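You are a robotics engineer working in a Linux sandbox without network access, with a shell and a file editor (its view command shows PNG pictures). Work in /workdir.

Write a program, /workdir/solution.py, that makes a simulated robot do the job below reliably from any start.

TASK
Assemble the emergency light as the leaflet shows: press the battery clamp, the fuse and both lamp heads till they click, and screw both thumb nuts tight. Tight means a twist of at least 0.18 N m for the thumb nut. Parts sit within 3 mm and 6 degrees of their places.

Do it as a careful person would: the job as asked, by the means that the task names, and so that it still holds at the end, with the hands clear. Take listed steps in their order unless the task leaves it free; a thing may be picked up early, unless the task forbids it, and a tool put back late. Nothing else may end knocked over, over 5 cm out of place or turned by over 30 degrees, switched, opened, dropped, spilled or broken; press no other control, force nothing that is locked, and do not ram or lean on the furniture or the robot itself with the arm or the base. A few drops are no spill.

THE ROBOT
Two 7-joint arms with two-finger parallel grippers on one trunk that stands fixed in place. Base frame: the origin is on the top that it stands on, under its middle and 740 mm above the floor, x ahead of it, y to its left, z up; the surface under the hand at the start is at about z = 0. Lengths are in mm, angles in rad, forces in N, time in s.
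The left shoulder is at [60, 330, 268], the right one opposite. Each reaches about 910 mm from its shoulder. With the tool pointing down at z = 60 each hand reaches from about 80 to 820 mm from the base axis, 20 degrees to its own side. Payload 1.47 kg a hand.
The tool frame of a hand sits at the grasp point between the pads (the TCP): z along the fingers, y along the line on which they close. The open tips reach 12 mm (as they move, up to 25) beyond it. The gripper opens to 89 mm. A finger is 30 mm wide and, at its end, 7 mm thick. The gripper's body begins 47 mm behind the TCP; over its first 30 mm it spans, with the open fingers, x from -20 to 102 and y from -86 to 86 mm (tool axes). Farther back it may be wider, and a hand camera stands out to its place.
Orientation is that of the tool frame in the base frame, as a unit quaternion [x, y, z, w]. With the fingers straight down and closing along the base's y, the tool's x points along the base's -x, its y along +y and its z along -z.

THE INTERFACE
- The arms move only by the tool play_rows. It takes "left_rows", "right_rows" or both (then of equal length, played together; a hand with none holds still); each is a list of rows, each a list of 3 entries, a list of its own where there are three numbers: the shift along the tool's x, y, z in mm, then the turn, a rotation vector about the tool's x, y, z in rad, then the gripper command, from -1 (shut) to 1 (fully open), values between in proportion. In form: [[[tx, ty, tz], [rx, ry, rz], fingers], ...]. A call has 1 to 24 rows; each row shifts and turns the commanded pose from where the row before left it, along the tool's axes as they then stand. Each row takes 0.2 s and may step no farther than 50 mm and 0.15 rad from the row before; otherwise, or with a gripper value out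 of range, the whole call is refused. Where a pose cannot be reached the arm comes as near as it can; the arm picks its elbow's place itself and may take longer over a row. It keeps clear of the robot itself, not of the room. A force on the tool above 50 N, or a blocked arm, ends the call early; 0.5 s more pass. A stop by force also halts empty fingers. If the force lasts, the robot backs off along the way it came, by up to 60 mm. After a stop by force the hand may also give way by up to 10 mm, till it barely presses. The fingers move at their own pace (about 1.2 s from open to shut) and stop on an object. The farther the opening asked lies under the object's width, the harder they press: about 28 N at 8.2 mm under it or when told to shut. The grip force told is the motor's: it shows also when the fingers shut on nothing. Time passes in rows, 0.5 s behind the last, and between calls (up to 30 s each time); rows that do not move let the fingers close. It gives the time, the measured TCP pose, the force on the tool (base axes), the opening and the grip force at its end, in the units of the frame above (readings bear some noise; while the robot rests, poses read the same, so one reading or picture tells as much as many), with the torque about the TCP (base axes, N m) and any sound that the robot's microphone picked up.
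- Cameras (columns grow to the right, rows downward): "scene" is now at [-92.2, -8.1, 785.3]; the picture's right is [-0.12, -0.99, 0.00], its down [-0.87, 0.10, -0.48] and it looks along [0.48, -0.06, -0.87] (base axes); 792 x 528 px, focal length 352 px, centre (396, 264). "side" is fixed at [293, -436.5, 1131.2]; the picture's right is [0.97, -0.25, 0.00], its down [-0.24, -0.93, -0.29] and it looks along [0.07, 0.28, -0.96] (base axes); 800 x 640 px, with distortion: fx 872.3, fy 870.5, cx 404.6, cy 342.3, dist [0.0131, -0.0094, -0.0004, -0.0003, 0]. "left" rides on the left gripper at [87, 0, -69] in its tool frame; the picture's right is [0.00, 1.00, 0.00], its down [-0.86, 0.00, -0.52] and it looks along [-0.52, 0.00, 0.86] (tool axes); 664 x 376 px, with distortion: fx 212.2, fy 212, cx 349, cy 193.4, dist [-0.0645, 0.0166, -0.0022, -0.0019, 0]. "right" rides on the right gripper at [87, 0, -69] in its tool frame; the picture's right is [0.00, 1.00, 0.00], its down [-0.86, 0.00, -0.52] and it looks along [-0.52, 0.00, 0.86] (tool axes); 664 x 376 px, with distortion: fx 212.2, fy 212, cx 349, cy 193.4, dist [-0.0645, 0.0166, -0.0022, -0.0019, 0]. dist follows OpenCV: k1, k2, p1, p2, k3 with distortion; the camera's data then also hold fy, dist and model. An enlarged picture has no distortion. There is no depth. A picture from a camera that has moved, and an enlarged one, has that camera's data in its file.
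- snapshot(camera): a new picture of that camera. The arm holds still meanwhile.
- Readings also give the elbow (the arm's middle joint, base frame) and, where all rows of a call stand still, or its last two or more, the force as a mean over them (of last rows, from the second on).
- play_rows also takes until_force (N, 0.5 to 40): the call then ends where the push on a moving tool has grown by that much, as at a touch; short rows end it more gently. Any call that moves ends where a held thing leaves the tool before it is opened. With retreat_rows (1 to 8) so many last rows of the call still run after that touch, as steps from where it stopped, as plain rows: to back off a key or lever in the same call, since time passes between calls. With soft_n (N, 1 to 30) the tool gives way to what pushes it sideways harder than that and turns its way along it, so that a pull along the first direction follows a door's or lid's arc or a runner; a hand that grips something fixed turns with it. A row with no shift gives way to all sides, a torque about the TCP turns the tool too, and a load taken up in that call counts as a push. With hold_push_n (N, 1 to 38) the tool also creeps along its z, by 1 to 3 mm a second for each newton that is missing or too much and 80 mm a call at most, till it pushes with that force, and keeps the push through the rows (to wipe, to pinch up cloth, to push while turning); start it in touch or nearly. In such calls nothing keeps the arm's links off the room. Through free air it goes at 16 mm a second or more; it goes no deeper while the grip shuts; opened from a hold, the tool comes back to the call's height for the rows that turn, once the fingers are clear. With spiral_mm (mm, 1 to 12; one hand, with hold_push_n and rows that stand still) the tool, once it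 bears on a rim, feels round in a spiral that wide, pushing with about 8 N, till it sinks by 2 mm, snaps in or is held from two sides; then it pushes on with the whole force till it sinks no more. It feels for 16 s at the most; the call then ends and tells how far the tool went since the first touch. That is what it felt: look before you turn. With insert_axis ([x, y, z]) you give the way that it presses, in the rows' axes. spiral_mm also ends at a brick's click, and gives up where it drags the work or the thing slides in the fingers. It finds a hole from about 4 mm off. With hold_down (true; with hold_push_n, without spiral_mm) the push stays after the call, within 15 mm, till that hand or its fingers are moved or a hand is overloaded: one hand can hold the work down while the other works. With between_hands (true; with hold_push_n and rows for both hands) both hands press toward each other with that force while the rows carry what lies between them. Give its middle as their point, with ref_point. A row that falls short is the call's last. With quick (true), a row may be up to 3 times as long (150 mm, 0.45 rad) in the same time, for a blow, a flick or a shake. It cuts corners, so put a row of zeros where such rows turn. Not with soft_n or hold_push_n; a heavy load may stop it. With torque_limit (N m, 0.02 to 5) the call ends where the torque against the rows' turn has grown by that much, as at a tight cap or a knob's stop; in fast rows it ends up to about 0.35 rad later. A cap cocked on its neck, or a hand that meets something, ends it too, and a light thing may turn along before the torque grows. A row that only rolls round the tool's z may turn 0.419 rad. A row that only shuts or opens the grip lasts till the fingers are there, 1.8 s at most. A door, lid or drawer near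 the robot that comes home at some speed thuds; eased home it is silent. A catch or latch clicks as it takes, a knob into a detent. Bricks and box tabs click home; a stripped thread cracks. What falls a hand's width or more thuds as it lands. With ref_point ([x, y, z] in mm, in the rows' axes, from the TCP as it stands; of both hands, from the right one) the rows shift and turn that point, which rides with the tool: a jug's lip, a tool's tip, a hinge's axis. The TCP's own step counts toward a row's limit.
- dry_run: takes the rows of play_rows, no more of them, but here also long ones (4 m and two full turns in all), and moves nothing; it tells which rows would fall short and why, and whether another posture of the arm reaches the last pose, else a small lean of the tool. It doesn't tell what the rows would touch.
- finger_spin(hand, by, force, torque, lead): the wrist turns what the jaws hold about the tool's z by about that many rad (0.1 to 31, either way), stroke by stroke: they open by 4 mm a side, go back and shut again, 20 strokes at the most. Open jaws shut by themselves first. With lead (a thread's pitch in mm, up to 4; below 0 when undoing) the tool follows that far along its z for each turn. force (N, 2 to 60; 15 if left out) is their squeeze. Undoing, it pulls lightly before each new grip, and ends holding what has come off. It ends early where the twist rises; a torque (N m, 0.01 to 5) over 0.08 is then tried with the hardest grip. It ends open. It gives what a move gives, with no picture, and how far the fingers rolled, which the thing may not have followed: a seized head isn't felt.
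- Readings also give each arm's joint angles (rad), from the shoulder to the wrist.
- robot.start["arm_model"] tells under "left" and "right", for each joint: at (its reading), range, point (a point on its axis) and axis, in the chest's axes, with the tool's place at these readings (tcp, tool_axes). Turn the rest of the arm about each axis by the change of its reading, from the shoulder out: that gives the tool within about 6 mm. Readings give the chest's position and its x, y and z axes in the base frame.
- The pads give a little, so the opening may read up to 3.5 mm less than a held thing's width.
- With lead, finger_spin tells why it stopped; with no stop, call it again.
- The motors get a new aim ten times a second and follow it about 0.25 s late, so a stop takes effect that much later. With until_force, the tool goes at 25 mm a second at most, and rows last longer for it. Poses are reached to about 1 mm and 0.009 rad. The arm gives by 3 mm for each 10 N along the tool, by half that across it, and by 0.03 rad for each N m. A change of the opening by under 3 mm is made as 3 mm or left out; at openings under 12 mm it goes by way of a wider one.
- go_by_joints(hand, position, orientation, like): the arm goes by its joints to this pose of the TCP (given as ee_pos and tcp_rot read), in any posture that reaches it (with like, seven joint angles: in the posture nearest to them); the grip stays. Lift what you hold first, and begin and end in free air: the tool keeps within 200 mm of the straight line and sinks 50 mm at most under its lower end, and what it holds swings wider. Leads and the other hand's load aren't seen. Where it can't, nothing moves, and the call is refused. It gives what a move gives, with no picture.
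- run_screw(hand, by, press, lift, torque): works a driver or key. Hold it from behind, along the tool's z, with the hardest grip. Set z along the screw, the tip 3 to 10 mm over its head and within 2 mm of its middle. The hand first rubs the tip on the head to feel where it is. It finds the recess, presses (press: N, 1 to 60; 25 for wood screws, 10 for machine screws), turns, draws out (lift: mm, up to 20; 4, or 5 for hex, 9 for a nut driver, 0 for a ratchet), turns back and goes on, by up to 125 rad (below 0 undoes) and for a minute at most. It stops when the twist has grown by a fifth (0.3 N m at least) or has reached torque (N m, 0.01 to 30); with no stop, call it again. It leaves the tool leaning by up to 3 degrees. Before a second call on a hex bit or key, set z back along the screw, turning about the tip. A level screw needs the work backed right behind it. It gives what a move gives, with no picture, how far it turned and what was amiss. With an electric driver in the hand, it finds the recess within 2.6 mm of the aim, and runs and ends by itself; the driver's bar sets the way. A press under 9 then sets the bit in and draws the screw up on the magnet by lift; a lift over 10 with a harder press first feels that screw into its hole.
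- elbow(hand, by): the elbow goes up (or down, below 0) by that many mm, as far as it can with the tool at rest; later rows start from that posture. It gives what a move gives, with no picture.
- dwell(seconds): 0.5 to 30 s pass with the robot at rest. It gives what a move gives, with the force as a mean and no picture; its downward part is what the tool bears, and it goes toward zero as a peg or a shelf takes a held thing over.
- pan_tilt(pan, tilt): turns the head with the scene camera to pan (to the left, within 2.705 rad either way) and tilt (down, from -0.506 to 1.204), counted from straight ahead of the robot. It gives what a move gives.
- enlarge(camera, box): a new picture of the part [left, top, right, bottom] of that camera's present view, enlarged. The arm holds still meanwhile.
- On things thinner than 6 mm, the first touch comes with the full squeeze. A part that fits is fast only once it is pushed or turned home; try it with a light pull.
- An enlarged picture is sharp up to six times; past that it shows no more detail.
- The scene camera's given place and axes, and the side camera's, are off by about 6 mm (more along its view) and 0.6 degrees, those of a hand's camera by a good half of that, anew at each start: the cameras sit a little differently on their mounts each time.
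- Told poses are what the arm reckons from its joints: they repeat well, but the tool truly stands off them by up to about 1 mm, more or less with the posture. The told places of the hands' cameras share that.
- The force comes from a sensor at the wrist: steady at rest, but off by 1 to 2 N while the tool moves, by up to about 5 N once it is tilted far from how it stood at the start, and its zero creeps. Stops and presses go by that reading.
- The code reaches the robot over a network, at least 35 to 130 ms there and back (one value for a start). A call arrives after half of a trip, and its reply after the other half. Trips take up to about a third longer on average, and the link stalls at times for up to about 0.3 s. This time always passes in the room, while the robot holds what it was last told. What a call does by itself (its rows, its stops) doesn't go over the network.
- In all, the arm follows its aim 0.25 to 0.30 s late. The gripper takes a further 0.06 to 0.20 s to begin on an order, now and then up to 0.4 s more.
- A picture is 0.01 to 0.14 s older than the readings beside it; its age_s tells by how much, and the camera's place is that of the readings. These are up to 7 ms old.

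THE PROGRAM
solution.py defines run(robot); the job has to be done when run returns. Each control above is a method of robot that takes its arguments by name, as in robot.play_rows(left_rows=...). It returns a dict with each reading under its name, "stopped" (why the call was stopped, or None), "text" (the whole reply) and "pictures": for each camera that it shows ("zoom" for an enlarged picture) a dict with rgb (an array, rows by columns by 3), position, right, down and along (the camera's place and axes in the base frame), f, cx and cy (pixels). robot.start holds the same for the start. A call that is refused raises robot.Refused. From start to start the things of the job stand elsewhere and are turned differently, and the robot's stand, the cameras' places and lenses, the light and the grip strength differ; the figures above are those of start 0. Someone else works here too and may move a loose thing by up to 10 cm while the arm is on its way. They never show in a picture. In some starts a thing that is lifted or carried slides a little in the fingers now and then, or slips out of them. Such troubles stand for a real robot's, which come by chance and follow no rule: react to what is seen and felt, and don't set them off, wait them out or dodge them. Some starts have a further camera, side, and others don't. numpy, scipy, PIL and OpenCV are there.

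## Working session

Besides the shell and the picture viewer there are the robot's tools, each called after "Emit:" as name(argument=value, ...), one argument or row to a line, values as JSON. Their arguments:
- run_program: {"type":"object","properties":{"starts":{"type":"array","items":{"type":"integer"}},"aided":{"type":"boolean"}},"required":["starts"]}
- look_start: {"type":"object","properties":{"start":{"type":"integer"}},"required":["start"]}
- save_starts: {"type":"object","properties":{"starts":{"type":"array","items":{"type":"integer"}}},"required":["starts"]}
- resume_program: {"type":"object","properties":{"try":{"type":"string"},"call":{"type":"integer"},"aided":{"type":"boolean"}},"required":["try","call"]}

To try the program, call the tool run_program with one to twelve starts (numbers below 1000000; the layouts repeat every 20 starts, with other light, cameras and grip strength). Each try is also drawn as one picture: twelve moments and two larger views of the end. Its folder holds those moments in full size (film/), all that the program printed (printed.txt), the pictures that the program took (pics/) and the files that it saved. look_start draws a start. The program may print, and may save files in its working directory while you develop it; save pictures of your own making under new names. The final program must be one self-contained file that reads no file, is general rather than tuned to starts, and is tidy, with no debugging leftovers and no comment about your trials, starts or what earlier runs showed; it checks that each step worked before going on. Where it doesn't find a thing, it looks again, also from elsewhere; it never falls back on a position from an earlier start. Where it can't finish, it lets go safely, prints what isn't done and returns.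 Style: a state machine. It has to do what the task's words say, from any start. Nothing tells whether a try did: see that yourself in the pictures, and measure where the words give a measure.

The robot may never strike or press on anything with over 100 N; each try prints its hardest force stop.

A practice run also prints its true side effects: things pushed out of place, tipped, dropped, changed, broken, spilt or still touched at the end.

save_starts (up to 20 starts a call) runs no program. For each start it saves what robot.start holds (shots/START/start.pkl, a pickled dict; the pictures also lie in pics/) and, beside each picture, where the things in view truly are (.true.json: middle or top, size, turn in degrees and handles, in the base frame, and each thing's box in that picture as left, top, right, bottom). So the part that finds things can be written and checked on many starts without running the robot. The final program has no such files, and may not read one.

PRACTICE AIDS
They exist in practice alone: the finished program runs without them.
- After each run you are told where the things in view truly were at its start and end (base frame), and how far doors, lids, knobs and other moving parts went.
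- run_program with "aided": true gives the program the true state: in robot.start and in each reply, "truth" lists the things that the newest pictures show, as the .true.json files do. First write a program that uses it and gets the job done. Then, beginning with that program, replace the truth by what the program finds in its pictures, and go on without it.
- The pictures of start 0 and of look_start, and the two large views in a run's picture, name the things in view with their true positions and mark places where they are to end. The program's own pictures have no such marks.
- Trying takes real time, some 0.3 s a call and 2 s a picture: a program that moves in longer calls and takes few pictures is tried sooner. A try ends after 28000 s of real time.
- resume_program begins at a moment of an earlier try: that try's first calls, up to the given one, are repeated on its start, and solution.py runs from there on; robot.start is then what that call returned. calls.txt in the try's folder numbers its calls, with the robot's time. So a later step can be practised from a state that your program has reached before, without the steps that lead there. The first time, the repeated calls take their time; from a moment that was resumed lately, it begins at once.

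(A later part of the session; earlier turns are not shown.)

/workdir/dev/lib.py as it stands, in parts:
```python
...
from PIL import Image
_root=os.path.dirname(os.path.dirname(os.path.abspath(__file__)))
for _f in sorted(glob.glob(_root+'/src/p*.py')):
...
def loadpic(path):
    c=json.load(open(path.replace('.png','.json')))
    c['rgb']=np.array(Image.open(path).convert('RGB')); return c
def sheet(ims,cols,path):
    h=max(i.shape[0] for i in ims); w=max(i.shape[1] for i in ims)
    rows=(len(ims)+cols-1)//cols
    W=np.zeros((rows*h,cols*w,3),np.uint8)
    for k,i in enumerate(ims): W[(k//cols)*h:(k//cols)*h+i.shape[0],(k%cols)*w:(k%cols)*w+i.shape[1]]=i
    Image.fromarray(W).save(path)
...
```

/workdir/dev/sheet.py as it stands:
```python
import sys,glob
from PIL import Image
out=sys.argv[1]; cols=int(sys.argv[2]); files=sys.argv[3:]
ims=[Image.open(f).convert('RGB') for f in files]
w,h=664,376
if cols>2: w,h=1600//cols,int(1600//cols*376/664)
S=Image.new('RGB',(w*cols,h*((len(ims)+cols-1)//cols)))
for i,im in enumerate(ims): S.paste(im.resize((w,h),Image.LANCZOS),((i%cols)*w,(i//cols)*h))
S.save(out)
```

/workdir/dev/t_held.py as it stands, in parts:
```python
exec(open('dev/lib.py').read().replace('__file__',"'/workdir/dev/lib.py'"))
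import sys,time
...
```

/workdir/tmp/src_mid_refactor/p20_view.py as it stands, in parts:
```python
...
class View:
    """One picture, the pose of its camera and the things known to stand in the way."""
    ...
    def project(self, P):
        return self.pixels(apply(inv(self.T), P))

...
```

Emit:
run_program(
  starts=[2,6,8,9,13,18],
  aided=true,
)

```text
start 2: the program ran to its end; ended at 1066 s after 395 calls; force stops 0; side effects: none; picture: runs/013_start2/film.png
truly, at the start (base frame, mm): emergency light housing middle [490.0, 79.0, 37.0], turned -70.0 degrees; backup battery middle [374.0, -268.0, 26.0], turned -91.0 degrees; charger board middle [375.0, -178.0, 18.0], turned -91.0 degrees; test plunger middle [451.0, -339.0, 29.0], turned -91.0 degrees; light cover middle [393.0, 348.0, 18.0], turned 11.0 degrees; battery clamp middle [372.0, -345.0, 20.0], turned -91.0 degrees; blade fuse middle [298.0, -311.0, 14.0], turned -91.0 degrees; thumb nut middle [300.0, -166.0, 11.0], turned -91.0 degrees; lamp head middle [453.0, -174.0, 33.0], turned -91.0 degrees; thumb nut middle [299.0, -236.0, 11.0], turned -91.0 degrees; lamp head middle [452.0, -259.0, 33.0], turned -91.0 degrees; light parts tray middle [379.0, -253.0, 10.0], turned -91.0 degrees; emergency light leaflet middle [628.0, -336.0, 133.0], turned -88.0 degrees
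truly, at the end (base frame, mm): emergency light housing middle [490.0, 79.0, 37.0], turned -70.0 degrees; backup battery middle [455.0, -108.0, 19.0], turned -92.0 degrees; charger board middle [375.0, -178.0, 18.0], turned -91.0 degrees; test plunger middle [451.0, -339.0, 29.0], turned -91.0 degrees; light cover middle [393.0, 348.0, 18.0], turned 11.0 degrees; battery clamp middle [372.0, -345.0, 20.0], turned -91.0 degrees; blade fuse middle [298.0, -311.0, 14.0], turned -91.0 degrees; thumb nut middle [300.0, -166.0, 11.0], turned -91.0 degrees; lamp head middle [453.0, -174.0, 33.0], turned -90.0 degrees; thumb nut middle [299.0, -236.0, 11.0], turned -91.0 degrees; lamp head middle [452.0, -259.0, 33.0], turned -91.0 degrees; light parts tray middle [379.0, -253.0, 10.0], turned -91.0 degrees; emergency light leaflet middle [628.0, -336.0, 133.0], turned -88.0 degrees
battery:tilted NOT DONE from battery

start 6: the program ran to its end; ended at 1685 s after 619 calls; force stops 2, the hardest at 92 N; side effects: none; picture: runs/013_start6/film.png
truly, at the start (base frame, mm): emergency light housing middle [505.0, 79.0, 37.0], turned -94.0 degrees; backup battery middle [385.0, -255.0, 26.0], turned -90.0 degrees; charger board middle [385.0, -165.0, 18.0], turned -90.0 degrees; test plunger middle [463.0, -325.0, 29.0], turned -90.0 degrees; light cover middle [385.0, 342.0, 18.0], turned 9.0 degrees; battery clamp middle [385.0, -332.0, 20.0], turned -90.0 degrees; blade fuse middle [310.0, -300.0, 14.0], turned -90.0 degrees; thumb nut middle [310.0, -155.0, 11.0], turned -90.0 degrees; lamp head middle [463.0, -160.0, 33.0], turned -90.0 degrees; thumb nut middle [310.0, -225.0, 11.0], turned -90.0 degrees; lamp head middle [463.0,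 -245.0, 33.0], turned -90.0 degrees; light parts tray middle [390.0, -240.0, 10.0], turned -90.0 degrees; emergency light leaflet middle [622.0, -320.0, 133.0], turned -90.0 degrees
truly, at the end (base frame, mm): emergency light housing middle [505.0, 79.0, 37.0], turned -94.0 degrees; backup battery middle [338.0, -154.0, 22.0], turned -6.0 degrees; charger board middle [385.0, -165.0, 18.0], turned -90.0 degrees; test plunger middle [463.0, -325.0, 29.0], turned -90.0 degrees; light cover middle [385.0, 342.0, 18.0], turned 9.0 degrees; battery clamp middle [385.0, -332.0, 20.0], turned -90.0 degrees; blade fuse middle [310.0, -300.0, 14.0], turned -90.0 degrees; thumb nut middle [287.0, -164.0, 11.0], turned -128.0 degrees; lamp head middle [463.0, -160.0, 33.0], turned -90.0 degrees; thumb nut middle [310.0, -225.0, 11.0], turned -90.0 degrees; lamp head middle [463.0, -245.0, 33.0], turned -90.0 degrees; light parts tray middle [390.0, -240.0, 10.0], turned -90.0 degrees; emergency light leaflet middle [622.0, -320.0, 133.0], turned -90.0 degrees
battery:travel NOT DONE from battery

start 8: the program ran to its end; ended at 840 s after 388 calls; force stops 0; side effects: none; picture: runs/013_start8/film.png
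truly, at the start (base frame, mm): emergency light housing middle [495.0, 69.0, 37.0], turned -95.0 degrees; backup battery middle [371.0, -263.0, 26.0], turned -90.0 degrees; charger board middle [370.0, -173.0, 18.0], turned -90.0 degrees; test plunger middle [449.0, -332.0, 29.0], turned -90.0 degrees; light cover middle [388.0, 332.0, 18.0], turned 4.0 degrees; battery clamp middle [371.0, -340.0, 20.0], turned -90.0 degrees; blade fuse middle [296.0, -308.0, 14.0], turned -90.0 degrees; thumb nut middle [295.0, -163.0, 11.0], turned -90.0 degrees; lamp head middle [448.0, -167.0, 33.0], turned -90.0 degrees; thumb nut middle [296.0, -233.0, 11.0], turned -90.0 degrees; lamp head middle [449.0, -252.0, 33.0], turned -90.0 degrees; light parts tray middle [376.0, -248.0, 10.0], turned -90.0 degrees; emergency light leaflet middle [628.0, -327.0, 133.0], turned -91.0 degrees
truly, at the end (base frame, mm): emergency light housing middle [495.0, 69.0, 37.0], turned -95.0 degrees; backup battery middle [498.0, 109.0, 28.0], turned -95.0 degrees; charger board middle [370.0, -173.0, 18.0], turned -90.0 degrees; test plunger middle [449.0, -332.0, 29.0], turned -90.0 degrees; light cover middle [388.0, 332.0, 18.0], turned 4.0 degrees; battery clamp middle [414.0, -192.0, 20.0], turned -90.0 degrees; blade fuse middle [296.0, -308.0, 14.0], turned -90.0 degrees; thumb nut middle [295.0, -163.0, 11.0], turned -90.0 degrees; lamp head middle [449.0, -167.0, 33.0], turned -92.0 degrees; thumb nut middle [296.0, -233.0, 11.0], turned -90.0 degrees; lamp head middle [449.0, -252.0, 33.0], turned -90.0 degrees; light parts tray middle [376.0, -248.0, 10.0], turned -90.0 degrees; emergency light leaflet middle [628.0, -327.0, 133.0], turned -91.0 degrees
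clamp:travel NOT DONE from battery clamp

start 9: the program ran to its end; ended at 1147 s after 394 calls; force stops 3, the hardest at 86 N; side effects: none; picture: runs/013_start9/film.png
truly, at the start (base frame, mm): emergency light housing middle [482.0, 71.0, 37.0], turned -91.0 degrees; backup battery middle [385.0, -255.0, 26.0], turned -90.0 degrees; charger board middle [385.0, -165.0, 18.0], turned -90.0 degrees; test plunger middle [463.0, -325.0, 29.0], turned -90.0 degrees; light cover middle [405.0, 349.0, 18.0], turned 4.0 degrees; battery clamp middle [385.0, -332.0, 20.0], turned -90.0 degrees; blade fuse middle [310.0, -300.0, 14.0], turned -90.0 degrees; thumb nut middle [310.0, -155.0, 11.0], turned -90.0 degrees; lamp head middle [463.0, -160.0, 33.0], turned -90.0 degrees; thumb nut middle [310.0, -225.0, 11.0], turned -90.0 degrees; lamp head middle [463.0, -245.0, 33.0], turned -90.0 degrees; light parts tray middle [390.0, -240.0, 10.0], turned -90.0 degrees; emergency light leaflet middle [626.0, -323.0, 133.0], turned -90.0 degrees
truly, at the end (base frame, mm): emergency light housing middle [482.0, 71.0, 37.0], turned -91.0 degrees; backup battery middle [483.0, 111.0, 28.0], turned -91.0 degrees; charger board middle [479.0, 32.0, 29.0], turned -91.0 degrees; test plunger middle [463.0, -325.0, 29.0], turned -90.0 degrees; light cover middle [405.0, 349.0, 18.0], turned 4.0 degrees; battery clamp middle [483.0, 111.0, 38.0], turned 89.0 degrees; blade fuse middle [310.0, -300.0, 14.0], turned -90.0 degrees; thumb nut middle [310.0, -155.0, 11.0], turned -90.0 degrees; lamp head middle [463.0, -160.0, 33.0], turned -90.0 degrees; thumb nut middle [310.0, -225.0, 11.0], turned -90.0 degrees; lamp head middle [463.0, -245.0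, 33.0], turned -90.0 degrees; light parts tray middle [390.0, -240.0, 10.0], turned -90.0 degrees; emergency light leaflet middle [626.0, -323.0, 133.0], turned -90.0 degrees
clamp:tilted board:seat NOT DONE from charger board

start 13: the program ran to its end; ended at 881 s after 410 calls; force stops 0; side effects: none; picture: runs/013_start13/film.png
truly, at the start (base frame, mm): emergency light housing middle [496.0, 76.0, 37.0], turned -88.0 degrees; backup battery middle [378.0, -266.0, 26.0], turned -87.0 degrees; charger board middle [373.0, -176.0, 18.0], turned -87.0 degrees; test plunger middle [460.0, -332.0, 29.0], turned -87.0 degrees; light cover middle [394.0, 338.0, 18.0], turned -9.0 degrees; battery clamp middle [382.0, -343.0, 20.0], turned -87.0 degrees; blade fuse middle [306.0, -315.0, 14.0], turned -87.0 degrees; thumb nut middle [298.0, -170.0, 11.0], turned -87.0 degrees; lamp head middle [451.0, -167.0, 33.0], turned -87.0 degrees; thumb nut middle [301.0, -240.0, 11.0], turned -87.0 degrees; lamp head middle [455.0, -252.0, 33.0], turned -87.0 degrees; light parts tray middle [382.0, -251.0, 10.0], turned -87.0 degrees; emergency light leaflet middle [622.0, -320.0, 133.0], turned -90.0 degrees
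truly, at the end (base frame, mm): emergency light housing middle [496.0, 76.0, 37.0], turned -88.0 degrees; backup battery middle [269.0, 86.0, 22.0], turned -58.0 degrees; charger board middle [373.0, -176.0, 18.0], turned -87.0 degrees; test plunger middle [460.0, -332.0, 29.0], turned -87.0 degrees; light cover middle [394.0, 338.0, 18.0], turned -9.0 degrees; battery clamp middle [382.0, -343.0, 20.0], turned -87.0 degrees; blade fuse middle [306.0, -315.0, 14.0], turned -87.0 degrees; thumb nut middle [298.0, -170.0, 11.0], turned -87.0 degrees; lamp head middle [451.0, -167.0, 33.0], turned -87.0 degrees; thumb nut middle [301.0, -240.0, 11.0], turned -87.0 degrees; lamp head middle [455.0, -252.0, 33.0], turned -87.0 degrees; light parts tray middle [382.0, -251.0, 10.0], turned -87.0 degrees; emergency light leaflet middle [622.0, -320.0, 133.0], turned -90.0 degrees
battery:travel NOT DONE from battery

start 18: the program ran to its end; ended at 1850 s after 589 calls; force stops 2, the hardest at 314 N; side effects: none; picture: runs/013_start18/film.png
truly, at the start (base frame, mm): emergency light housing middle [493.0, 86.0, 37.0], turned -86.0 degrees; backup battery middle [385.0, -255.0, 26.0], turned -90.0 degrees; charger board middle [385.0, -165.0, 18.0], turned -90.0 degrees; test plunger middle [463.0, -325.0, 29.0], turned -90.0 degrees; light cover middle [387.0, 341.0, 18.0], turned -6.0 degrees; battery clamp middle [385.0, -332.0, 20.0], turned -90.0 degrees; blade fuse middle [310.0, -300.0, 14.0], turned -90.0 degrees; thumb nut middle [310.0, -155.0, 11.0], turned -90.0 degrees; lamp head middle [463.0, -160.0, 33.0], turned -90.0 degrees; thumb nut middle [310.0, -225.0, 11.0], turned -90.0 degrees; lamp head middle [463.0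, -245.0, 33.0], turned -90.0 degrees; emergency light leaflet middle [629.0, -324.0, 133.0], turned -90.0 degrees; light parts tray middle [390.0, -240.0, 10.0], turned -90.0 degrees
truly, at the end (base frame, mm): emergency light housing middle [493.0, 86.0, 37.0], turned -86.0 degrees; backup battery middle [489.0, 122.0, 35.0], turned -85.0 degrees; charger board middle [385.0, -165.0, 18.0], turned -90.0 degrees; test plunger middle [463.0, -325.0, 29.0], turned -90.0 degrees; light cover middle [387.0, 341.0, 18.0], turned -6.0 degrees; battery clamp middle [385.0, -332.0, 20.0], turned -90.0 degrees; blade fuse middle [310.0, -300.0, 14.0], turned -90.0 degrees; thumb nut middle [310.0, -155.0, 11.0], turned -90.0 degrees; lamp head middle [463.0, -160.0, 33.0], turned -90.0 degrees; thumb nut middle [310.0, -225.0, 11.0], turned -90.0 degrees; lamp head middle [463.0, -245.0, 33.0], turned -90.0 degrees; light parts tray middle [390.0, -240.0, 10.0], turned -90.0 degrees; emergency light leaflet middle [629.0, -324.0, 133.0], turned -90.0 degrees
battery:seat NOT DONE from battery
```

```bash
cd /workdir; for s in 6 9 18; do echo "### $s"; grep -n -B4 -A1 -E 'stopped' runs/013_start$s/trace.txt | grep -v -E 'fit/|locate/|spot ' | grep -B3 -A1 -E 'stopped.*(above|blocked| N)' | cut -c1-330 | head -24; done
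```

```text
### 6
446-   #299 t812 r rows/travel p[476.2, -110.5, 329.8] F[-0.6, -0.1, 0.1] gap 29.2/0.0 
448-  recognise battery 2 sure 0.40 [476.8, -51.2, 20.7] up [0.0, 1.0, 0.04] tilt 88 true [] d158 1.4s
449-== search battery #300
450:   #301 t822 r go_by_joints/survey p[436.5, -537.4, 328.0] F[-0.2, -0.1, 0.2] gap 29.2/0.1 the right forearm leant on something, up to 49 N | hardest press of base, trunk or arm so far: 48 N | stopped (right hand): the arm was blocked (forearm on something outside); the commanded pose is now the measured one
451:Trouble in search: stopped (right hand): the arm was blocked (forearm on something outside); the commanded pose is now the measured one
452-== back_off battery #301
--
538-   #358 t972 r rows/travel p[432.6, -204.1, 329.9] F[-0.4, 0.0, -0.1] gap 29.2/0.1 hardest press of base, trunk or arm so far: 48 N
540-  recognise battery 2 sure 0.33 [415.8, -153.1, 36.5] up [0.74, 0.56, 0.37] tilt 68 true [] d189 1.4s
541-== search battery #359
542:   #360 t979 r go_by_joints/survey p[327.4, -554.4, 327.1] F[-0.5, -0.4, 0.2] gap 29.2/0.1 the right wrist leant on something, up to 17 N | hardest press of base, trunk or arm so far: 48 N | stopped (right hand): the arm was blocked (hand on something outside); the commanded pose is now the measured one
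543:Trouble in search: stopped (right hand): the arm was blocked (hand on something outside); the commanded pose is now the measured one
544-== back_off battery #360
--
551-== search battery #365
552-   #366 t995 l go_by_joints/park p[299.4, 440.1, 299.6] F[-0.5, 0.5, -0.2] gap 88.7/0.1 hardest press of base, trunk or arm so far: 48 N
553-   #367 t996 l rows/travel p[299.5, 439.8, 299.7] F[-0.4, 0.5, -0.2] gap 88.7/0.1 hardest press of base, trunk or arm so far: 48 N
554:   #368 t998 r go_by_joints/survey p[483.4, -543.2, 387.5] F[-0.6, -0.2, 0.0] gap 29.2/0.0 the right forearm leant on something, up to 181 N | hardest press of base, trunk or arm so far: 48 N | stopped (right hand): the arm was blocked; the commanded pose is now the measured one
555:Trouble in search: stopped (right hand): the arm was blocked; the commanded pose is now the measured one
556-== back_off battery #368
--
816-  recognise battery 1 sure 0.14 [177.2, -629.3, 34.8] up [0.57, 0.81, 0.15] tilt 81 true [] d272 0.6s
817-== search battery #539
818-== inspect battery #539
### 9
406-== search charger board #297
407-   #298 t834 r go_by_joints/park p[299.3, -439.7, 300.2] F[-0.1, 0.3, 0.6] gap 33.2/0.1 
408-   #299 t835 r rows/travel p[299.9, -439.8, 300.3] F[0.0, 0.4, 0.5] gap 33.2/0.0 
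409:   #300 t838 l go_by_joints/survey p[664.3, 335.2, 341.7] F[-5.1, 0.2, 2.3] gap 88.7/0.0 stopped (left hand): the force on the tool passed its limit at 80 N (the readings are from after the stop); the commanded pose is now the measured one
410:Trouble in search: stopped (left hand): the force on the tool passed its limit at 80 N (the readings are from after the stop); the commanded pose is now the measured one
411-== back_off charger board #300
--
462-== search charger board #341
463-   #342 t987 r go_by_joints/park p[300.4, -440.0, 299.7] F[0.1, 0.2, 0.3] gap 33.2/0.1 
464-   #343 t988 r rows/travel p[300.6, -440.1, 300.0] F[0.2, 0.1, 0.6] gap 33.2/0.1 
465:   #344 t991 l go_by_joints/survey p[669.1, 348.7, 340.7] F[-12.7, 0.6, 2.6] gap 88.3/0.1 stopped (left hand): the force on the tool passed its limit at 81 N (the readings are from after the stop); the commanded pose is now the measured one
466:Trouble in search: stopped (left hand): the force on the tool passed its limit at 81 N (the readings are from after the stop); the commanded pose is now the measured one
467-== back_off charger board #344
--
486-== search charger board #359
487-   #360 t1043 r go_by_joints/park p[299.7, -439.7, 299.7] F[0.2, 0.1, 0.2] gap 33.2/0.0 
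488-   #361 t1044 r rows/travel p[300.1, -439.7, 299.9] F[-0.1, 0.2, 0.3] gap 33.2/0.0 
489:   #362 t1047 l go_by_joints/survey p[672.3, 336.7, 337.6] F[-0.5, -0.1, 0.6] gap 81.5/0.1 stopped (left hand): the force on the tool passed its limit at 86 N (the readings are from after the stop); the commanded pose is now the measured one
490:Trouble in search: stopped (left hand): the force on the tool passed its limit at 86 N (the readings are from after the stop); the commanded pose is now the measured one
491-== back_off charger board #362
### 18
174-   #122 t317 l rows/travel p[438.8, 220.4, 330.0] F[-0.3, -0.2, -0.3] gap 88.7/0.0 
176-  recognise battery 3 sure 0.42 [498.7, 197.6, 89.4] up [0.83, -0.56, -0.01] tilt 90 true [] d057 2.0s
177-== search battery #123
178:   #124 t327 l go_by_joints/survey p[663.6, 205.5, 341.6] F[-5.3, 0.3, 0.0] gap 88.4/0.1 stopped (left hand): the force on the tool passed its limit at 80 N (the readings are from after the stop); the commanded pose is now the measured one
179:Trouble in search: stopped (left hand): the force on the tool passed its limit at 80 N (the readings are from after the stop); the commanded pose is now the measured one
180-== back_off battery #124
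--
527-== search battery #355
528-   #356 t1105 r go_by_joints/park p[300.1, -440.6, 300.3] F[-0.4, 0.4, 0.0] gap 32.3/0.1 
529-   #357 t1106 r rows/travel p[300.2, -440.5, 300.3] F[-0.2, 0.1, -0.1] gap 32.3/0.0 
530:   #358 t1109 l go_by_joints/survey p[665.4, 254.7, 353.7] F[-1.3, 0.4, 1.6] gap 88.7/0.1 stopped (left hand): the force on the tool passed its limit at 314 N (the readings are from after the stop); the commanded pose is now the measured one
531:Trouble in search: stopped (left hand): the force on the tool passed its limit at 314 N (the readings are from after the stop); the commanded pose is now the measured one
532-== back_off battery #358
```

```bash
cd /workdir && for s in 2 6 8 9 13 18; do echo "### $s"; awk '/^DROP/{f=1} f' runs/013_start$s/trace.txt | grep -E '^DROP|Trouble|recognise|plan |in place' | cut -c1-190 | head -14; done
```

```text
### 2
DROP battery tilted [436. -78. 110.]
Trouble in carry: dropped
  recognise battery 1 sure 0.61 [463.4, -102.0, 36.1] up [0.97, 0.24, -0.02] tilt 91 true [([455.0, -108.0, 19.0], 90, -92.0)] d019 0.7s
  recognise battery 2 sure 0.86 [454.8, -108.6, 18.8] up [0.27, 0.96, -0.03] tilt 92 true [([455.0, -108.0, 19.0], 90, -92.0)] d021 1.4s
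  recognise battery 3 sure 0.51 [455.1, -108.2, 35.4] up [0.86, 0.38, 0.35] tilt 70 true [([455.0, -108.0, 19.0], 90, -92.0)] d023 2.1s
  recognise battery 1 sure 0.60 [518.0, -39.8, 49.8] up [0.97, -0.02, 0.23] tilt 77 true [] d026 0.6s
  recognise battery 2 sure 0.43 [546.7, -28.6, 37.0] up [0.15, -0.93, 0.33] tilt 71 true [] d028 0.8s
  recognise battery 3 sure 0.50 [548.1, -29.3, 32.9] up [-0.03, -0.95, 0.32] tilt 71 true [] d030 1.9s
  recognise battery 1 sure 0.60 [551.5, -19.4, 66.3] up [0.99, 0.1, -0.05] tilt 93 true [] d032 0.4s
  recognise battery 2 sure 0.42 [553.4, -26.1, 43.1] up [1.0, -0.05, -0.02] tilt 91 true [] d034 1.4s
  recognise battery 3 sure 0.37 [534.8, -39.8, 62.1] up [0.96, 0.01, 0.27] tilt 75 true [] d036 1.8s
  recognise battery 1 sure 0.83 [373.9, -168.6, 30.7] up [0.6, 0.8, -0.04] tilt 93 true [] d038 0.6s
  recognise battery 2 sure 0.50 [364.9, -194.8, 28.0] up [0.11, 0.03, -0.99] tilt 174 true [] d040 1.4s
  recognise battery 3 sure 0.33 [375.4, -168.9, 25.6] up [0.65, -0.76, 0.0] tilt 90 true [] d042 2.5s
### 6
DROP battery travel [475.  21. 105.]
Trouble in carry: dropped
  recognise battery 1 sure 0.40 [501.7, 15.3, 95.8] up [0.77, 0.55, 0.31] tilt 72 true [] d019 0.7s
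  recognise battery 2 sure 0.34 [500.8, 20.1, 104.7] up [0.77, 0.56, 0.3] tilt 72 true [] d021 1.1s
  recognise battery 1 sure 0.79 [507.0, 136.3, 52.6] up [0.93, -0.19, 0.32] tilt 71 true [] d024 0.5s
  recognise battery 2 sure 0.61 [505.8, 115.4, 35.0] up [0.81, -0.04, -0.58] tilt 126 true [] d026 1.4s
  recognise battery 3 sure 0.39 [498.2, 120.1, 31.0] up [0.52, 0.8, 0.3] tilt 72 true [] d028 2.2s
  recognise battery 1 sure 0.74 [509.3, -36.9, 72.9] up [0.96, -0.28, 0.04] tilt 88 true [] d030 0.5s
  recognise battery 2 sure 0.54 [510.6, -39.3, 68.6] up [0.8, 0.6, -0.05] tilt 93 true [] d032 1.4s
  recognise battery 3 sure 0.34 [510.6, -39.4, 68.6] up [0.8, 0.6, -0.05] tilt 93 true [] d034 1.8s
  recognise battery 1 sure 0.57 [515.0, 115.2, 16.2] up [-0.06, 0.99, 0.1] tilt 84 true [] d036 0.4s
  recognise battery 2 sure 0.57 [505.9, 97.6, 62.7] up [0.93, 0.07, -0.36] tilt 111 true [] d038 1.5s
  recognise battery 3 sure 0.35 [487.5, 114.6, 48.3] up [-0.01, 0.31, -0.95] tilt 162 true [] d040 1.7s
  recognise battery 1 sure 0.61 [346.3, -145.9, 54.0] up [0.98, -0.08, -0.2] tilt 101 true [([338.0, -154.0, 22.0], 90, -6.0)] d044 0.7s
### 8
DROP battery clamp travel [ 438. -107.  104.]
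Trouble in carry: dropped
  recognise battery clamp 1 sure 0.40 [448.3, -77.3, 18.6] up [0.3, 0.95, 0.01] tilt 89 true [] d036 0.7s
  recognise battery clamp 2 sure 0.41 [442.3, -93.0, 41.1] up [-0.03, 0.59, -0.8] tilt 143 true [] d038 1.0s
  recognise battery clamp 3 sure 0.26 [450.2, -102.0, 71.1] up [0.83, -0.55, 0.08] tilt 85 true [] d040 1.6s
  recognise battery clamp 1 sure 0.62 [414.4, -191.5, 21.3] up [-0.01, 0.0, 1.0] tilt 0 true [([414.0, -192.0, 20.0], 0, -90.0)] d043 0.6s
  recognise battery clamp 2 sure 0.79 [414.3, -192.4, 19.1] up [-0.0, -0.0, 1.0] tilt 0 true [([414.0, -192.0, 20.0], 0, -90.0)] d045 1.5s
  recognise battery clamp 3 sure 0.85 [414.3, -192.3, 19.1] up [0.0, -0.0, 1.0] tilt 0 true [([414.0, -192.0, 20.0], 0, -90.0)] d047 1.8s
  plan right w 33 pick lean 0.00 head -1.6 put lean 0.00 head -1.7 up [0. 0. 1.] at [498. 109.  22.] seat tips [ 0.   0.  12.4]
Trouble in pick: stopped in row 15 (right hand): the force on the tool changed by as much as was asked; the commanded pose now lies on the row's line, as far along as the tool got
  recognise battery clamp 1 sure 0.59 [413.4, -197.1, 20.5] up [0.35, -0.05, 0.93] tilt 21 true [([414.0, -192.0, 20.0], 0, -90.0)] d051 0.6s
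  recognise battery clamp 2 sure 0.79 [414.1, -192.4, 19.3] up [-0.0, 0.0, 1.0] tilt 0 true [([414.0, -192.0, 20.0], 0, -90.0)] d053 1.2s
  recognise battery clamp 3 sure 0.84 [414.1, -192.4, 19.5] up [0.01, -0.0, 1.0] tilt 1 true [([414.0, -192.0, 20.0], 0, -90.0)] d055 1.7s
  plan right w 33 pick lean 0.00 head -1.6 put lean 0.00 head -1.7 up [0. 0. 1.] at [498. 109.  22.] seat tips [ 0.   0.  12.4]
### 9
DROP battery clamp tilted [ 395. -270.  112.]
Trouble in carry: dropped
  recognise battery clamp 1 sure 0.97 [402.6, -260.7, 20.5] up [0.0, -0.0, 1.0] tilt 0 true [([402.0, -261.0, 20.0], 0, -4.0)] d036 0.7s
  recognise battery clamp 2 sure 0.91 [402.6, -261.0, 19.6] up [0.0, -0.0, 1.0] tilt 0 true [([402.0, -261.0, 20.0], 0, -4.0)] d038 1.4s
  recognise battery clamp 3 sure 0.94 [402.6, -261.1, 19.6] up [-0.0, 0.0, 1.0] tilt 0 true [([402.0, -261.0, 20.0], 0, -4.0)] d040 2.1s
  plan right w 33 pick lean 0.00 head 3.1 put lean 0.00 head -1.6 up [0. 0. 1.] at [484. 111.  22.] seat tips [ 0.   0.  12.4]
The battery clamp is in place.
  plan right w 20.5 pick lean 0.00 head -1.6 put lean 0.00 head -1.6 up [0. 0. 1.] at [482.  30.  12.] seat tips [ 0. 12. 13.]
DROP charger board seat [482.  30.  97.]
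Trouble in carry: dropped
  recognise charger board 1 sure 0.75 [472.1, 40.3, 30.7] up [-0.47, 0.12, -0.88] tilt 151 true [([479.0, 32.0, 29.0], 23, -91.0)] d062 0.7s
  recognise charger board 2 sure 0.58 [478.0, 31.5, 32.7] up [0.02, -0.21, 0.98] tilt 12 true [([479.0, 32.0, 29.0], 23, -91.0)] d064 2.0s
  recognise charger board 3 sure 0.38 [474.0, 48.1, 41.1] up [0.21, -0.28, -0.94] tilt 160 true [([479.0, 32.0, 29.0], 23, -91.0)] d066 2.7s
  recognise charger board 1 sure 0.68 [472.2, 40.4, 30.1] up [-0.44, 0.12, -0.89] tilt 153 true [([479.0, 32.0, 29.0], 23, -91.0)] d069 1.0s
### 13
DROP battery travel [472.  43. 104.]
Trouble in carry: dropped
  recognise battery 1 sure 0.35 [496.4, 67.6, 63.3] up [0.91, 0.3, 0.3] tilt 72 true [] d019 0.8s
  recognise battery 1 sure 0.84 [375.9, -28.0, 23.1] up [0.39, 0.91, -0.13] tilt 98 true [([375.0, -33.0, 12.0], 90, 135.0)] d022 0.7s
  recognise battery 2 sure 0.87 [374.4, -32.2, 10.9] up [0.02, 1.0, 0.01] tilt 90 true [([375.0, -33.0, 12.0], 90, 135.0)] d024 1.6s
  recognise battery 3 sure 0.89 [374.8, -32.2, 11.2] up [-0.02, 1.0, -0.01] tilt 90 true [([375.0, -33.0, 12.0], 90, 135.0)] d026 2.1s
  plan left w 56 pick lean -0.00 head 0.8 put lean -0.00 head 0.1 up [-0.02  1.   -0.01] at [290.  89.  13.]  tips [-0.  -8.9 22.1]
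  recognise battery 1 sure 1.00 [268.0, 89.9, 10.9] up [0.02, -1.0, 0.0] tilt 90 true [([268.0, 89.0, 12.0], 90, 94.0)] d030 0.7s
  recognise battery 2 sure 0.95 [267.9, 89.9, 10.8] up [-0.01, 1.0, 0.0] tilt 90 true [([268.0, 89.0, 12.0], 90, 94.0)] d032 1.5s
  recognise battery 3 sure 0.94 [267.8, 89.9, 10.6] up [0.0, 1.0, 0.0] tilt 90 true [([268.0, 89.0, 12.0], 90, 94.0)] d034 2.2s
  plan right w 56 pick lean -0.54 head 0.1 put lean 1.03 head 0.0 up [0. 0. 1.] at [268.  88.  -0.]  tips [-0.  -1.5 15.3]
  recognise battery 1 sure 1.00 [268.8, 89.0, 20.2] up [0.01, 0.0, -1.0] tilt 179 true [([269.0, 88.0, 22.0], 0, 92.0)] d038 0.8s
  recognise battery 2 sure 0.90 [268.4, 89.1, 20.5] up [0.0, -0.0, -1.0] tilt 180 true [([269.0, 88.0, 22.0], 0, 92.0)] d040 1.2s
  recognise battery 3 sure 0.88 [268.5, 89.2, 20.6] up [0.0, -0.01, -1.0] tilt 179 true [([269.0, 88.0, 22.0], 0, 92.0)] d042 1.6s
### 18
DROP battery seat [491. 126.  87.]
Trouble in carry: dropped
  recognise battery 1 sure 0.64 [489.4, 146.6, 81.0] up [0.02, 0.02, -1.0] tilt 178 true [([489.0, 122.0, 35.0], 14, -85.0)] d026 0.5s
  recognise battery 2 sure 0.65 [487.3, 109.3, 61.0] up [0.59, 0.0, -0.81] tilt 144 true [([489.0, 122.0, 35.0], 14, -85.0)] d028 1.3s
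  recognise battery 3 sure 0.55 [491.4, 121.9, 37.6] up [0.09, 0.2, -0.98] tilt 167 true [([489.0, 122.0, 35.0], 14, -85.0)] d030 1.7s
  plan right w 24 pick lean -0.45 head -1.5 put lean 1.03 head -1.0 up [1. 0. 0.] at [268.  90.  28.]  tips [-2.9  0.  13.3]
Trouble in salvage: the battery is not where it was seen
  recognise battery 1 sure 0.73 [487.7, 140.8, 71.0] up [0.35, -0.11, -0.93] tilt 158 true [([489.0, 122.0, 35.0], 14, -85.0)] d034 0.6s
  recognise battery 2 sure 0.66 [488.0, 129.1, 30.6] up [0.43, 0.1, -0.9] tilt 154 true [([489.0, 122.0, 35.0], 14, -85.0)] d036 1.0s
  recognise battery 3 sure 0.53 [491.5, 121.3, 37.4] up [0.07, 0.2, -0.98] tilt 168 true [([489.0, 122.0, 35.0], 14, -85.0)] d038 2.0s
  recognise battery 1 sure 0.84 [489.0, 123.2, 35.1] up [0.24, 0.08, -0.97] tilt 165 true [([489.0, 122.0, 35.0], 14, -85.0)] d041 0.5s
  recognise battery 2 sure 0.59 [486.9, 107.8, 57.9] up [-0.0, -0.01, -1.0] tilt 179 true [([489.0, 122.0, 35.0], 14, -85.0)] d043 1.4s
  recognise battery 3 sure 0.49 [489.9, 126.6, 44.4] up [-0.01, 0.24, -0.97] tilt 166 true [([489.0, 122.0, 35.0], 14, -85.0)] d045 1.3s
  recognise battery 1 sure 0.67 [485.6, 158.2, 46.0] up [0.92, 0.02, 0.4] tilt 67 true [([489.0, 122.0, 35.0], 14, -85.0)] d047 0.6s
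```

```bash
cd /workdir && grep -l 'not in the fingers' runs/0{08,09,10}*/trace.txt; for r in $(grep -l 'not in the fingers' runs/0{08,09,10}*/trace.txt); do echo $r; grep -B7 -m1 'not in the fingers' $r | cut -c1-200; grep -A400 -m1 'not in the fingers' $r | grep -m2 'TRUE now'; done; python3 - <<'E'
from PIL import Image
import os
a=[Image.open(f'/workdir/shots/{n}/pics/000_scene.png').convert('RGB') for n in (6,9,15,0)]
W=Image.new('RGB',(792*2,528*2))
for i,im in enumerate(a): W.paste(im,((i%2)*792,(i//2)*528))
W.save('/workdir/tmp/s.png')
E
```

```text
runs/008_start0/trace.txt
runs/008_start0/trace.txt
  locate/sight_part d [0.4, -0.56, 0.05] r[0.006, 0.001, 0.083] at [238.5, -355.3, 4.0] share 1.00 n74 d057 0.2s
   #196 t265 r rows/move p[237.4, -365.3, 140.1] F[0.4, -0.2, 0.2] gap 18.1/0.0 
   #197 t270 r rows/move{'until_force': 5} p[237.4, -366.1, 58.8] F[0.4, -0.2, 0.4] gap 18.1/0.1 
  fit/sight_part d [0.24, 0.09, 0.03] r[0.0, -0.0, 0.002] at [238.6, -355.5, 4.0] share 0.83 n74 d058 0.0s
   #199 t272 r rows/move p[237.4, -366.1, 54.8] F[0.3, -0.3, 0.0] gap 18.1/0.0 
   #200 t274 r rows/move{'until_force': 5} p[237.4, -366.2, 38.7] F[0.4, 0.2, 0.1] gap 18.1/0.0 
   #201 t275 r rows/set_gap p[237.4, -366.2, 38.7] F[0.3, -0.1, 0.3] gap 8.8/28.1 
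Trouble in pick: the fuse is not in the fingers
```

View /workdir/tmp/s.png

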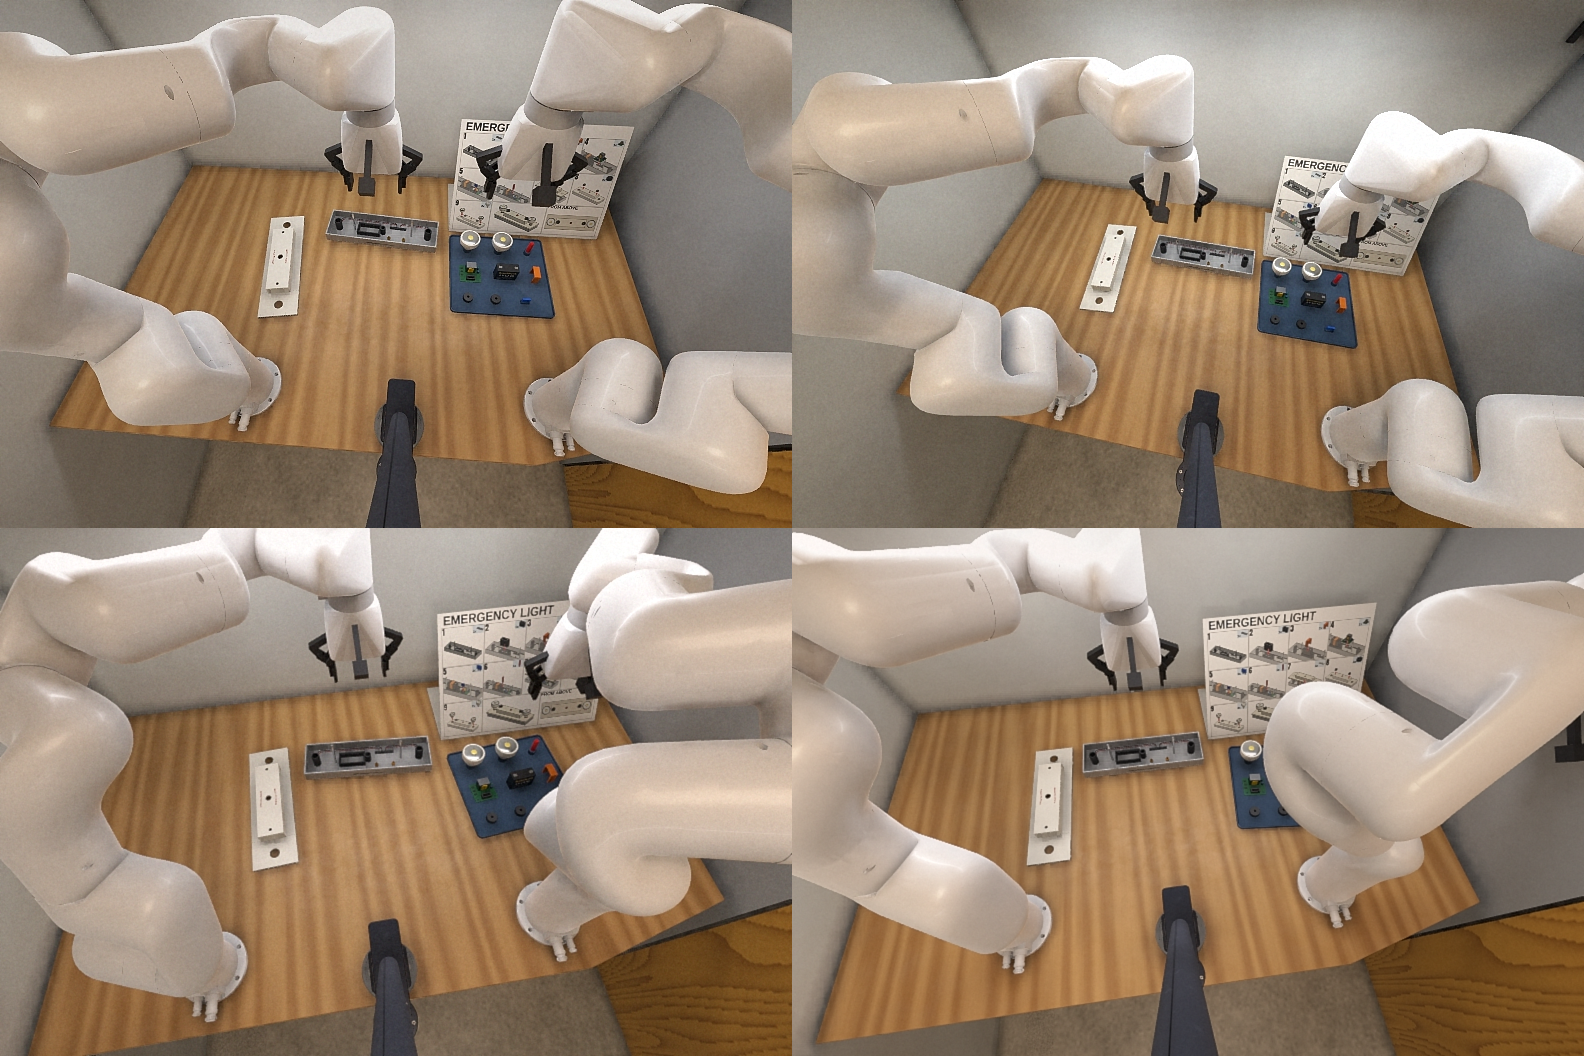

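```bash
cd /workdir && cat > tmp/t3.py <<'E'
exec(open('dev/lib.py').read().replace('__file__',"'/workdir/dev/lib.py'"))
ims=[]
for n in range(20):
    v=View(loadpic('shots/%d/pics/000_scene.png'%n))
    X,Y=np.meshgrid(np.arange(900,-100,-4.),np.arange(800,-900,-4.),indexing='ij')
    uv=v.project(np.dstack([X,Y,0*X])).astype(np.float32); im=cv2.remap(v.rgb,uv[...,0],uv[...,1],1).copy()
    for x in (600,700,800): im[(900-x)//4,::3]=(255,0,0)
    for y in (600,700,-600,-700): im[::3,(800-y)//4]=(0,0,255)
    cv2.putText(im,str(n),(4,20),0,.7,(255,255,0),2); ims.append(im)
sheet(ims,4,'tmp/s.png')
E
python3 tmp/t3.py; grep -c Trouble runs/0{09,10}*/trace.txt | grep -v ':0' | tr '\n' ' '; for r in runs/0{09,10}*/; do grep -m1 -B5 -E 'Trouble.*(slipp|left the|no longer|lost|not in)' $r/trace.txt | cut -c1-260 | sed "s|^|$r|"; done
```

```text
runs/009_start0/trace.txt:11 runs/009_start11/trace.txt:12 runs/009_start12/trace.txt:11 runs/009_start13/trace.txt:1 runs/009_start14/trace.txt:1 runs/009_start15/trace.txt:11 runs/009_start17/trace.txt:1 runs/010_start20/trace.txt:11 runs/010_start24/trace.txt:1 runs/010_start25/trace.txt:1 runs/010_start27/trace.txt:1 runs/010_start28/trace.txt:1 runs/009_start11/   #212 t278 r rows/move{'until_force': 5} p[309.2, -308.9, 38.3] F[0.7, 0.1, -0.6] gap 18.2/0.0 
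runs/009_start11/   #213 t279 r rows/set_gap p[309.2, -308.9, 38.2] F[0.5, 0.2, -0.4] gap 5.1/26.4 
runs/009_start11/== carry fuse #213
runs/009_start11/   #214 t281 r rows/move p[309.2, -309.1, 62.5] F[0.5, 0.5, -0.1] gap 5.1/27.2 
runs/009_start11/   #215 t283 r rows/move p[308.6, -309.3, 134.1] F[0.0, 0.1, -0.2] gap 0.0/21.1 stopped in row 5 (right hand): the held thing left the tool; the commanded pose is now the measured one
runs/009_start11/Trouble in carry: stopped in row 5 (right hand): the held thing left the tool; the commanded pose is now the measured one
runs/010_start20/   #159 t224 r rows/set_gap p[335.9, -227.3, 42.8] F[-0.3, 0.2, 0.1] gap 20.6/27.4 
runs/010_start20/== carry charger board #159
runs/010_start20/   #160 t226 r rows/move p[336.6, -227.7, 66.8] F[-0.5, 0.0, -0.9] gap 20.6/27.9 
runs/010_start20/   #161 t228 r rows/move p[336.3, -227.8, 143.9] F[-0.4, 0.1, -0.9] gap 20.6/27.8 
runs/010_start20/   #162 t230 r go_by_joints/carry p[433.4, -79.6, 162.9] F[-4.5, 3.9, -2.6] gap 0.0/21.4 stopped (right hand): the held thing left the tool; the commanded pose is now the measured one
runs/010_start20/Trouble in carry: stopped (right hand): the held thing left the tool; the commanded pose is now the measured one
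```

View /workdir/tmp/s.png

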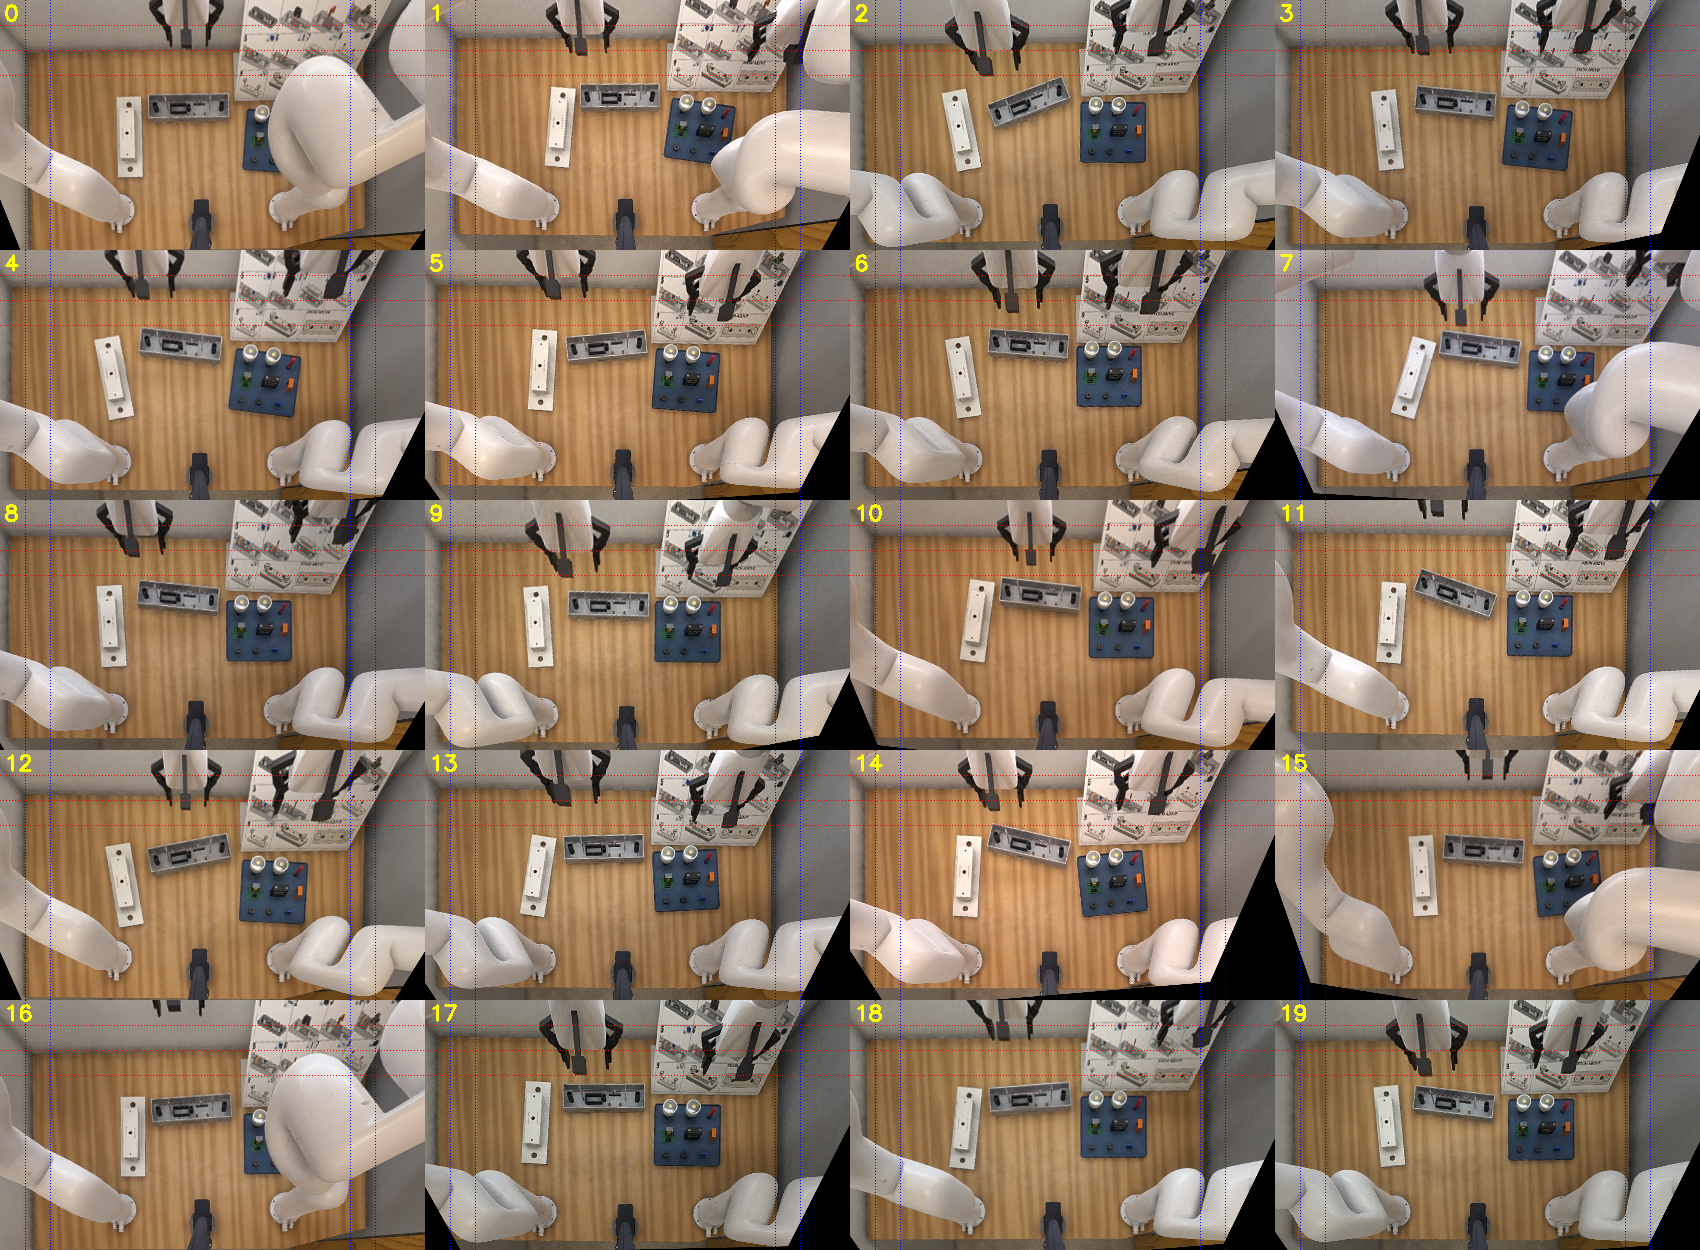

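```bash
cd /workdir/runs && python3 ../dev/sheet.py /workdir/tmp/s.png 3 013_start2/d019*.jpg 013_start2/d021*.jpg 013_start2/d023*.jpg 013_start6/d044*.jpg 013_start6/d046*.jpg 013_start6/d048*.jpg 013_start9/d062*.jpg 013_start9/d064*.jpg 013_start9/d066*.jpg 013_start18/d026*.jpg 013_start18/d028*.jpg 013_start18/d030*.jpg
```

```text
(no output)
```

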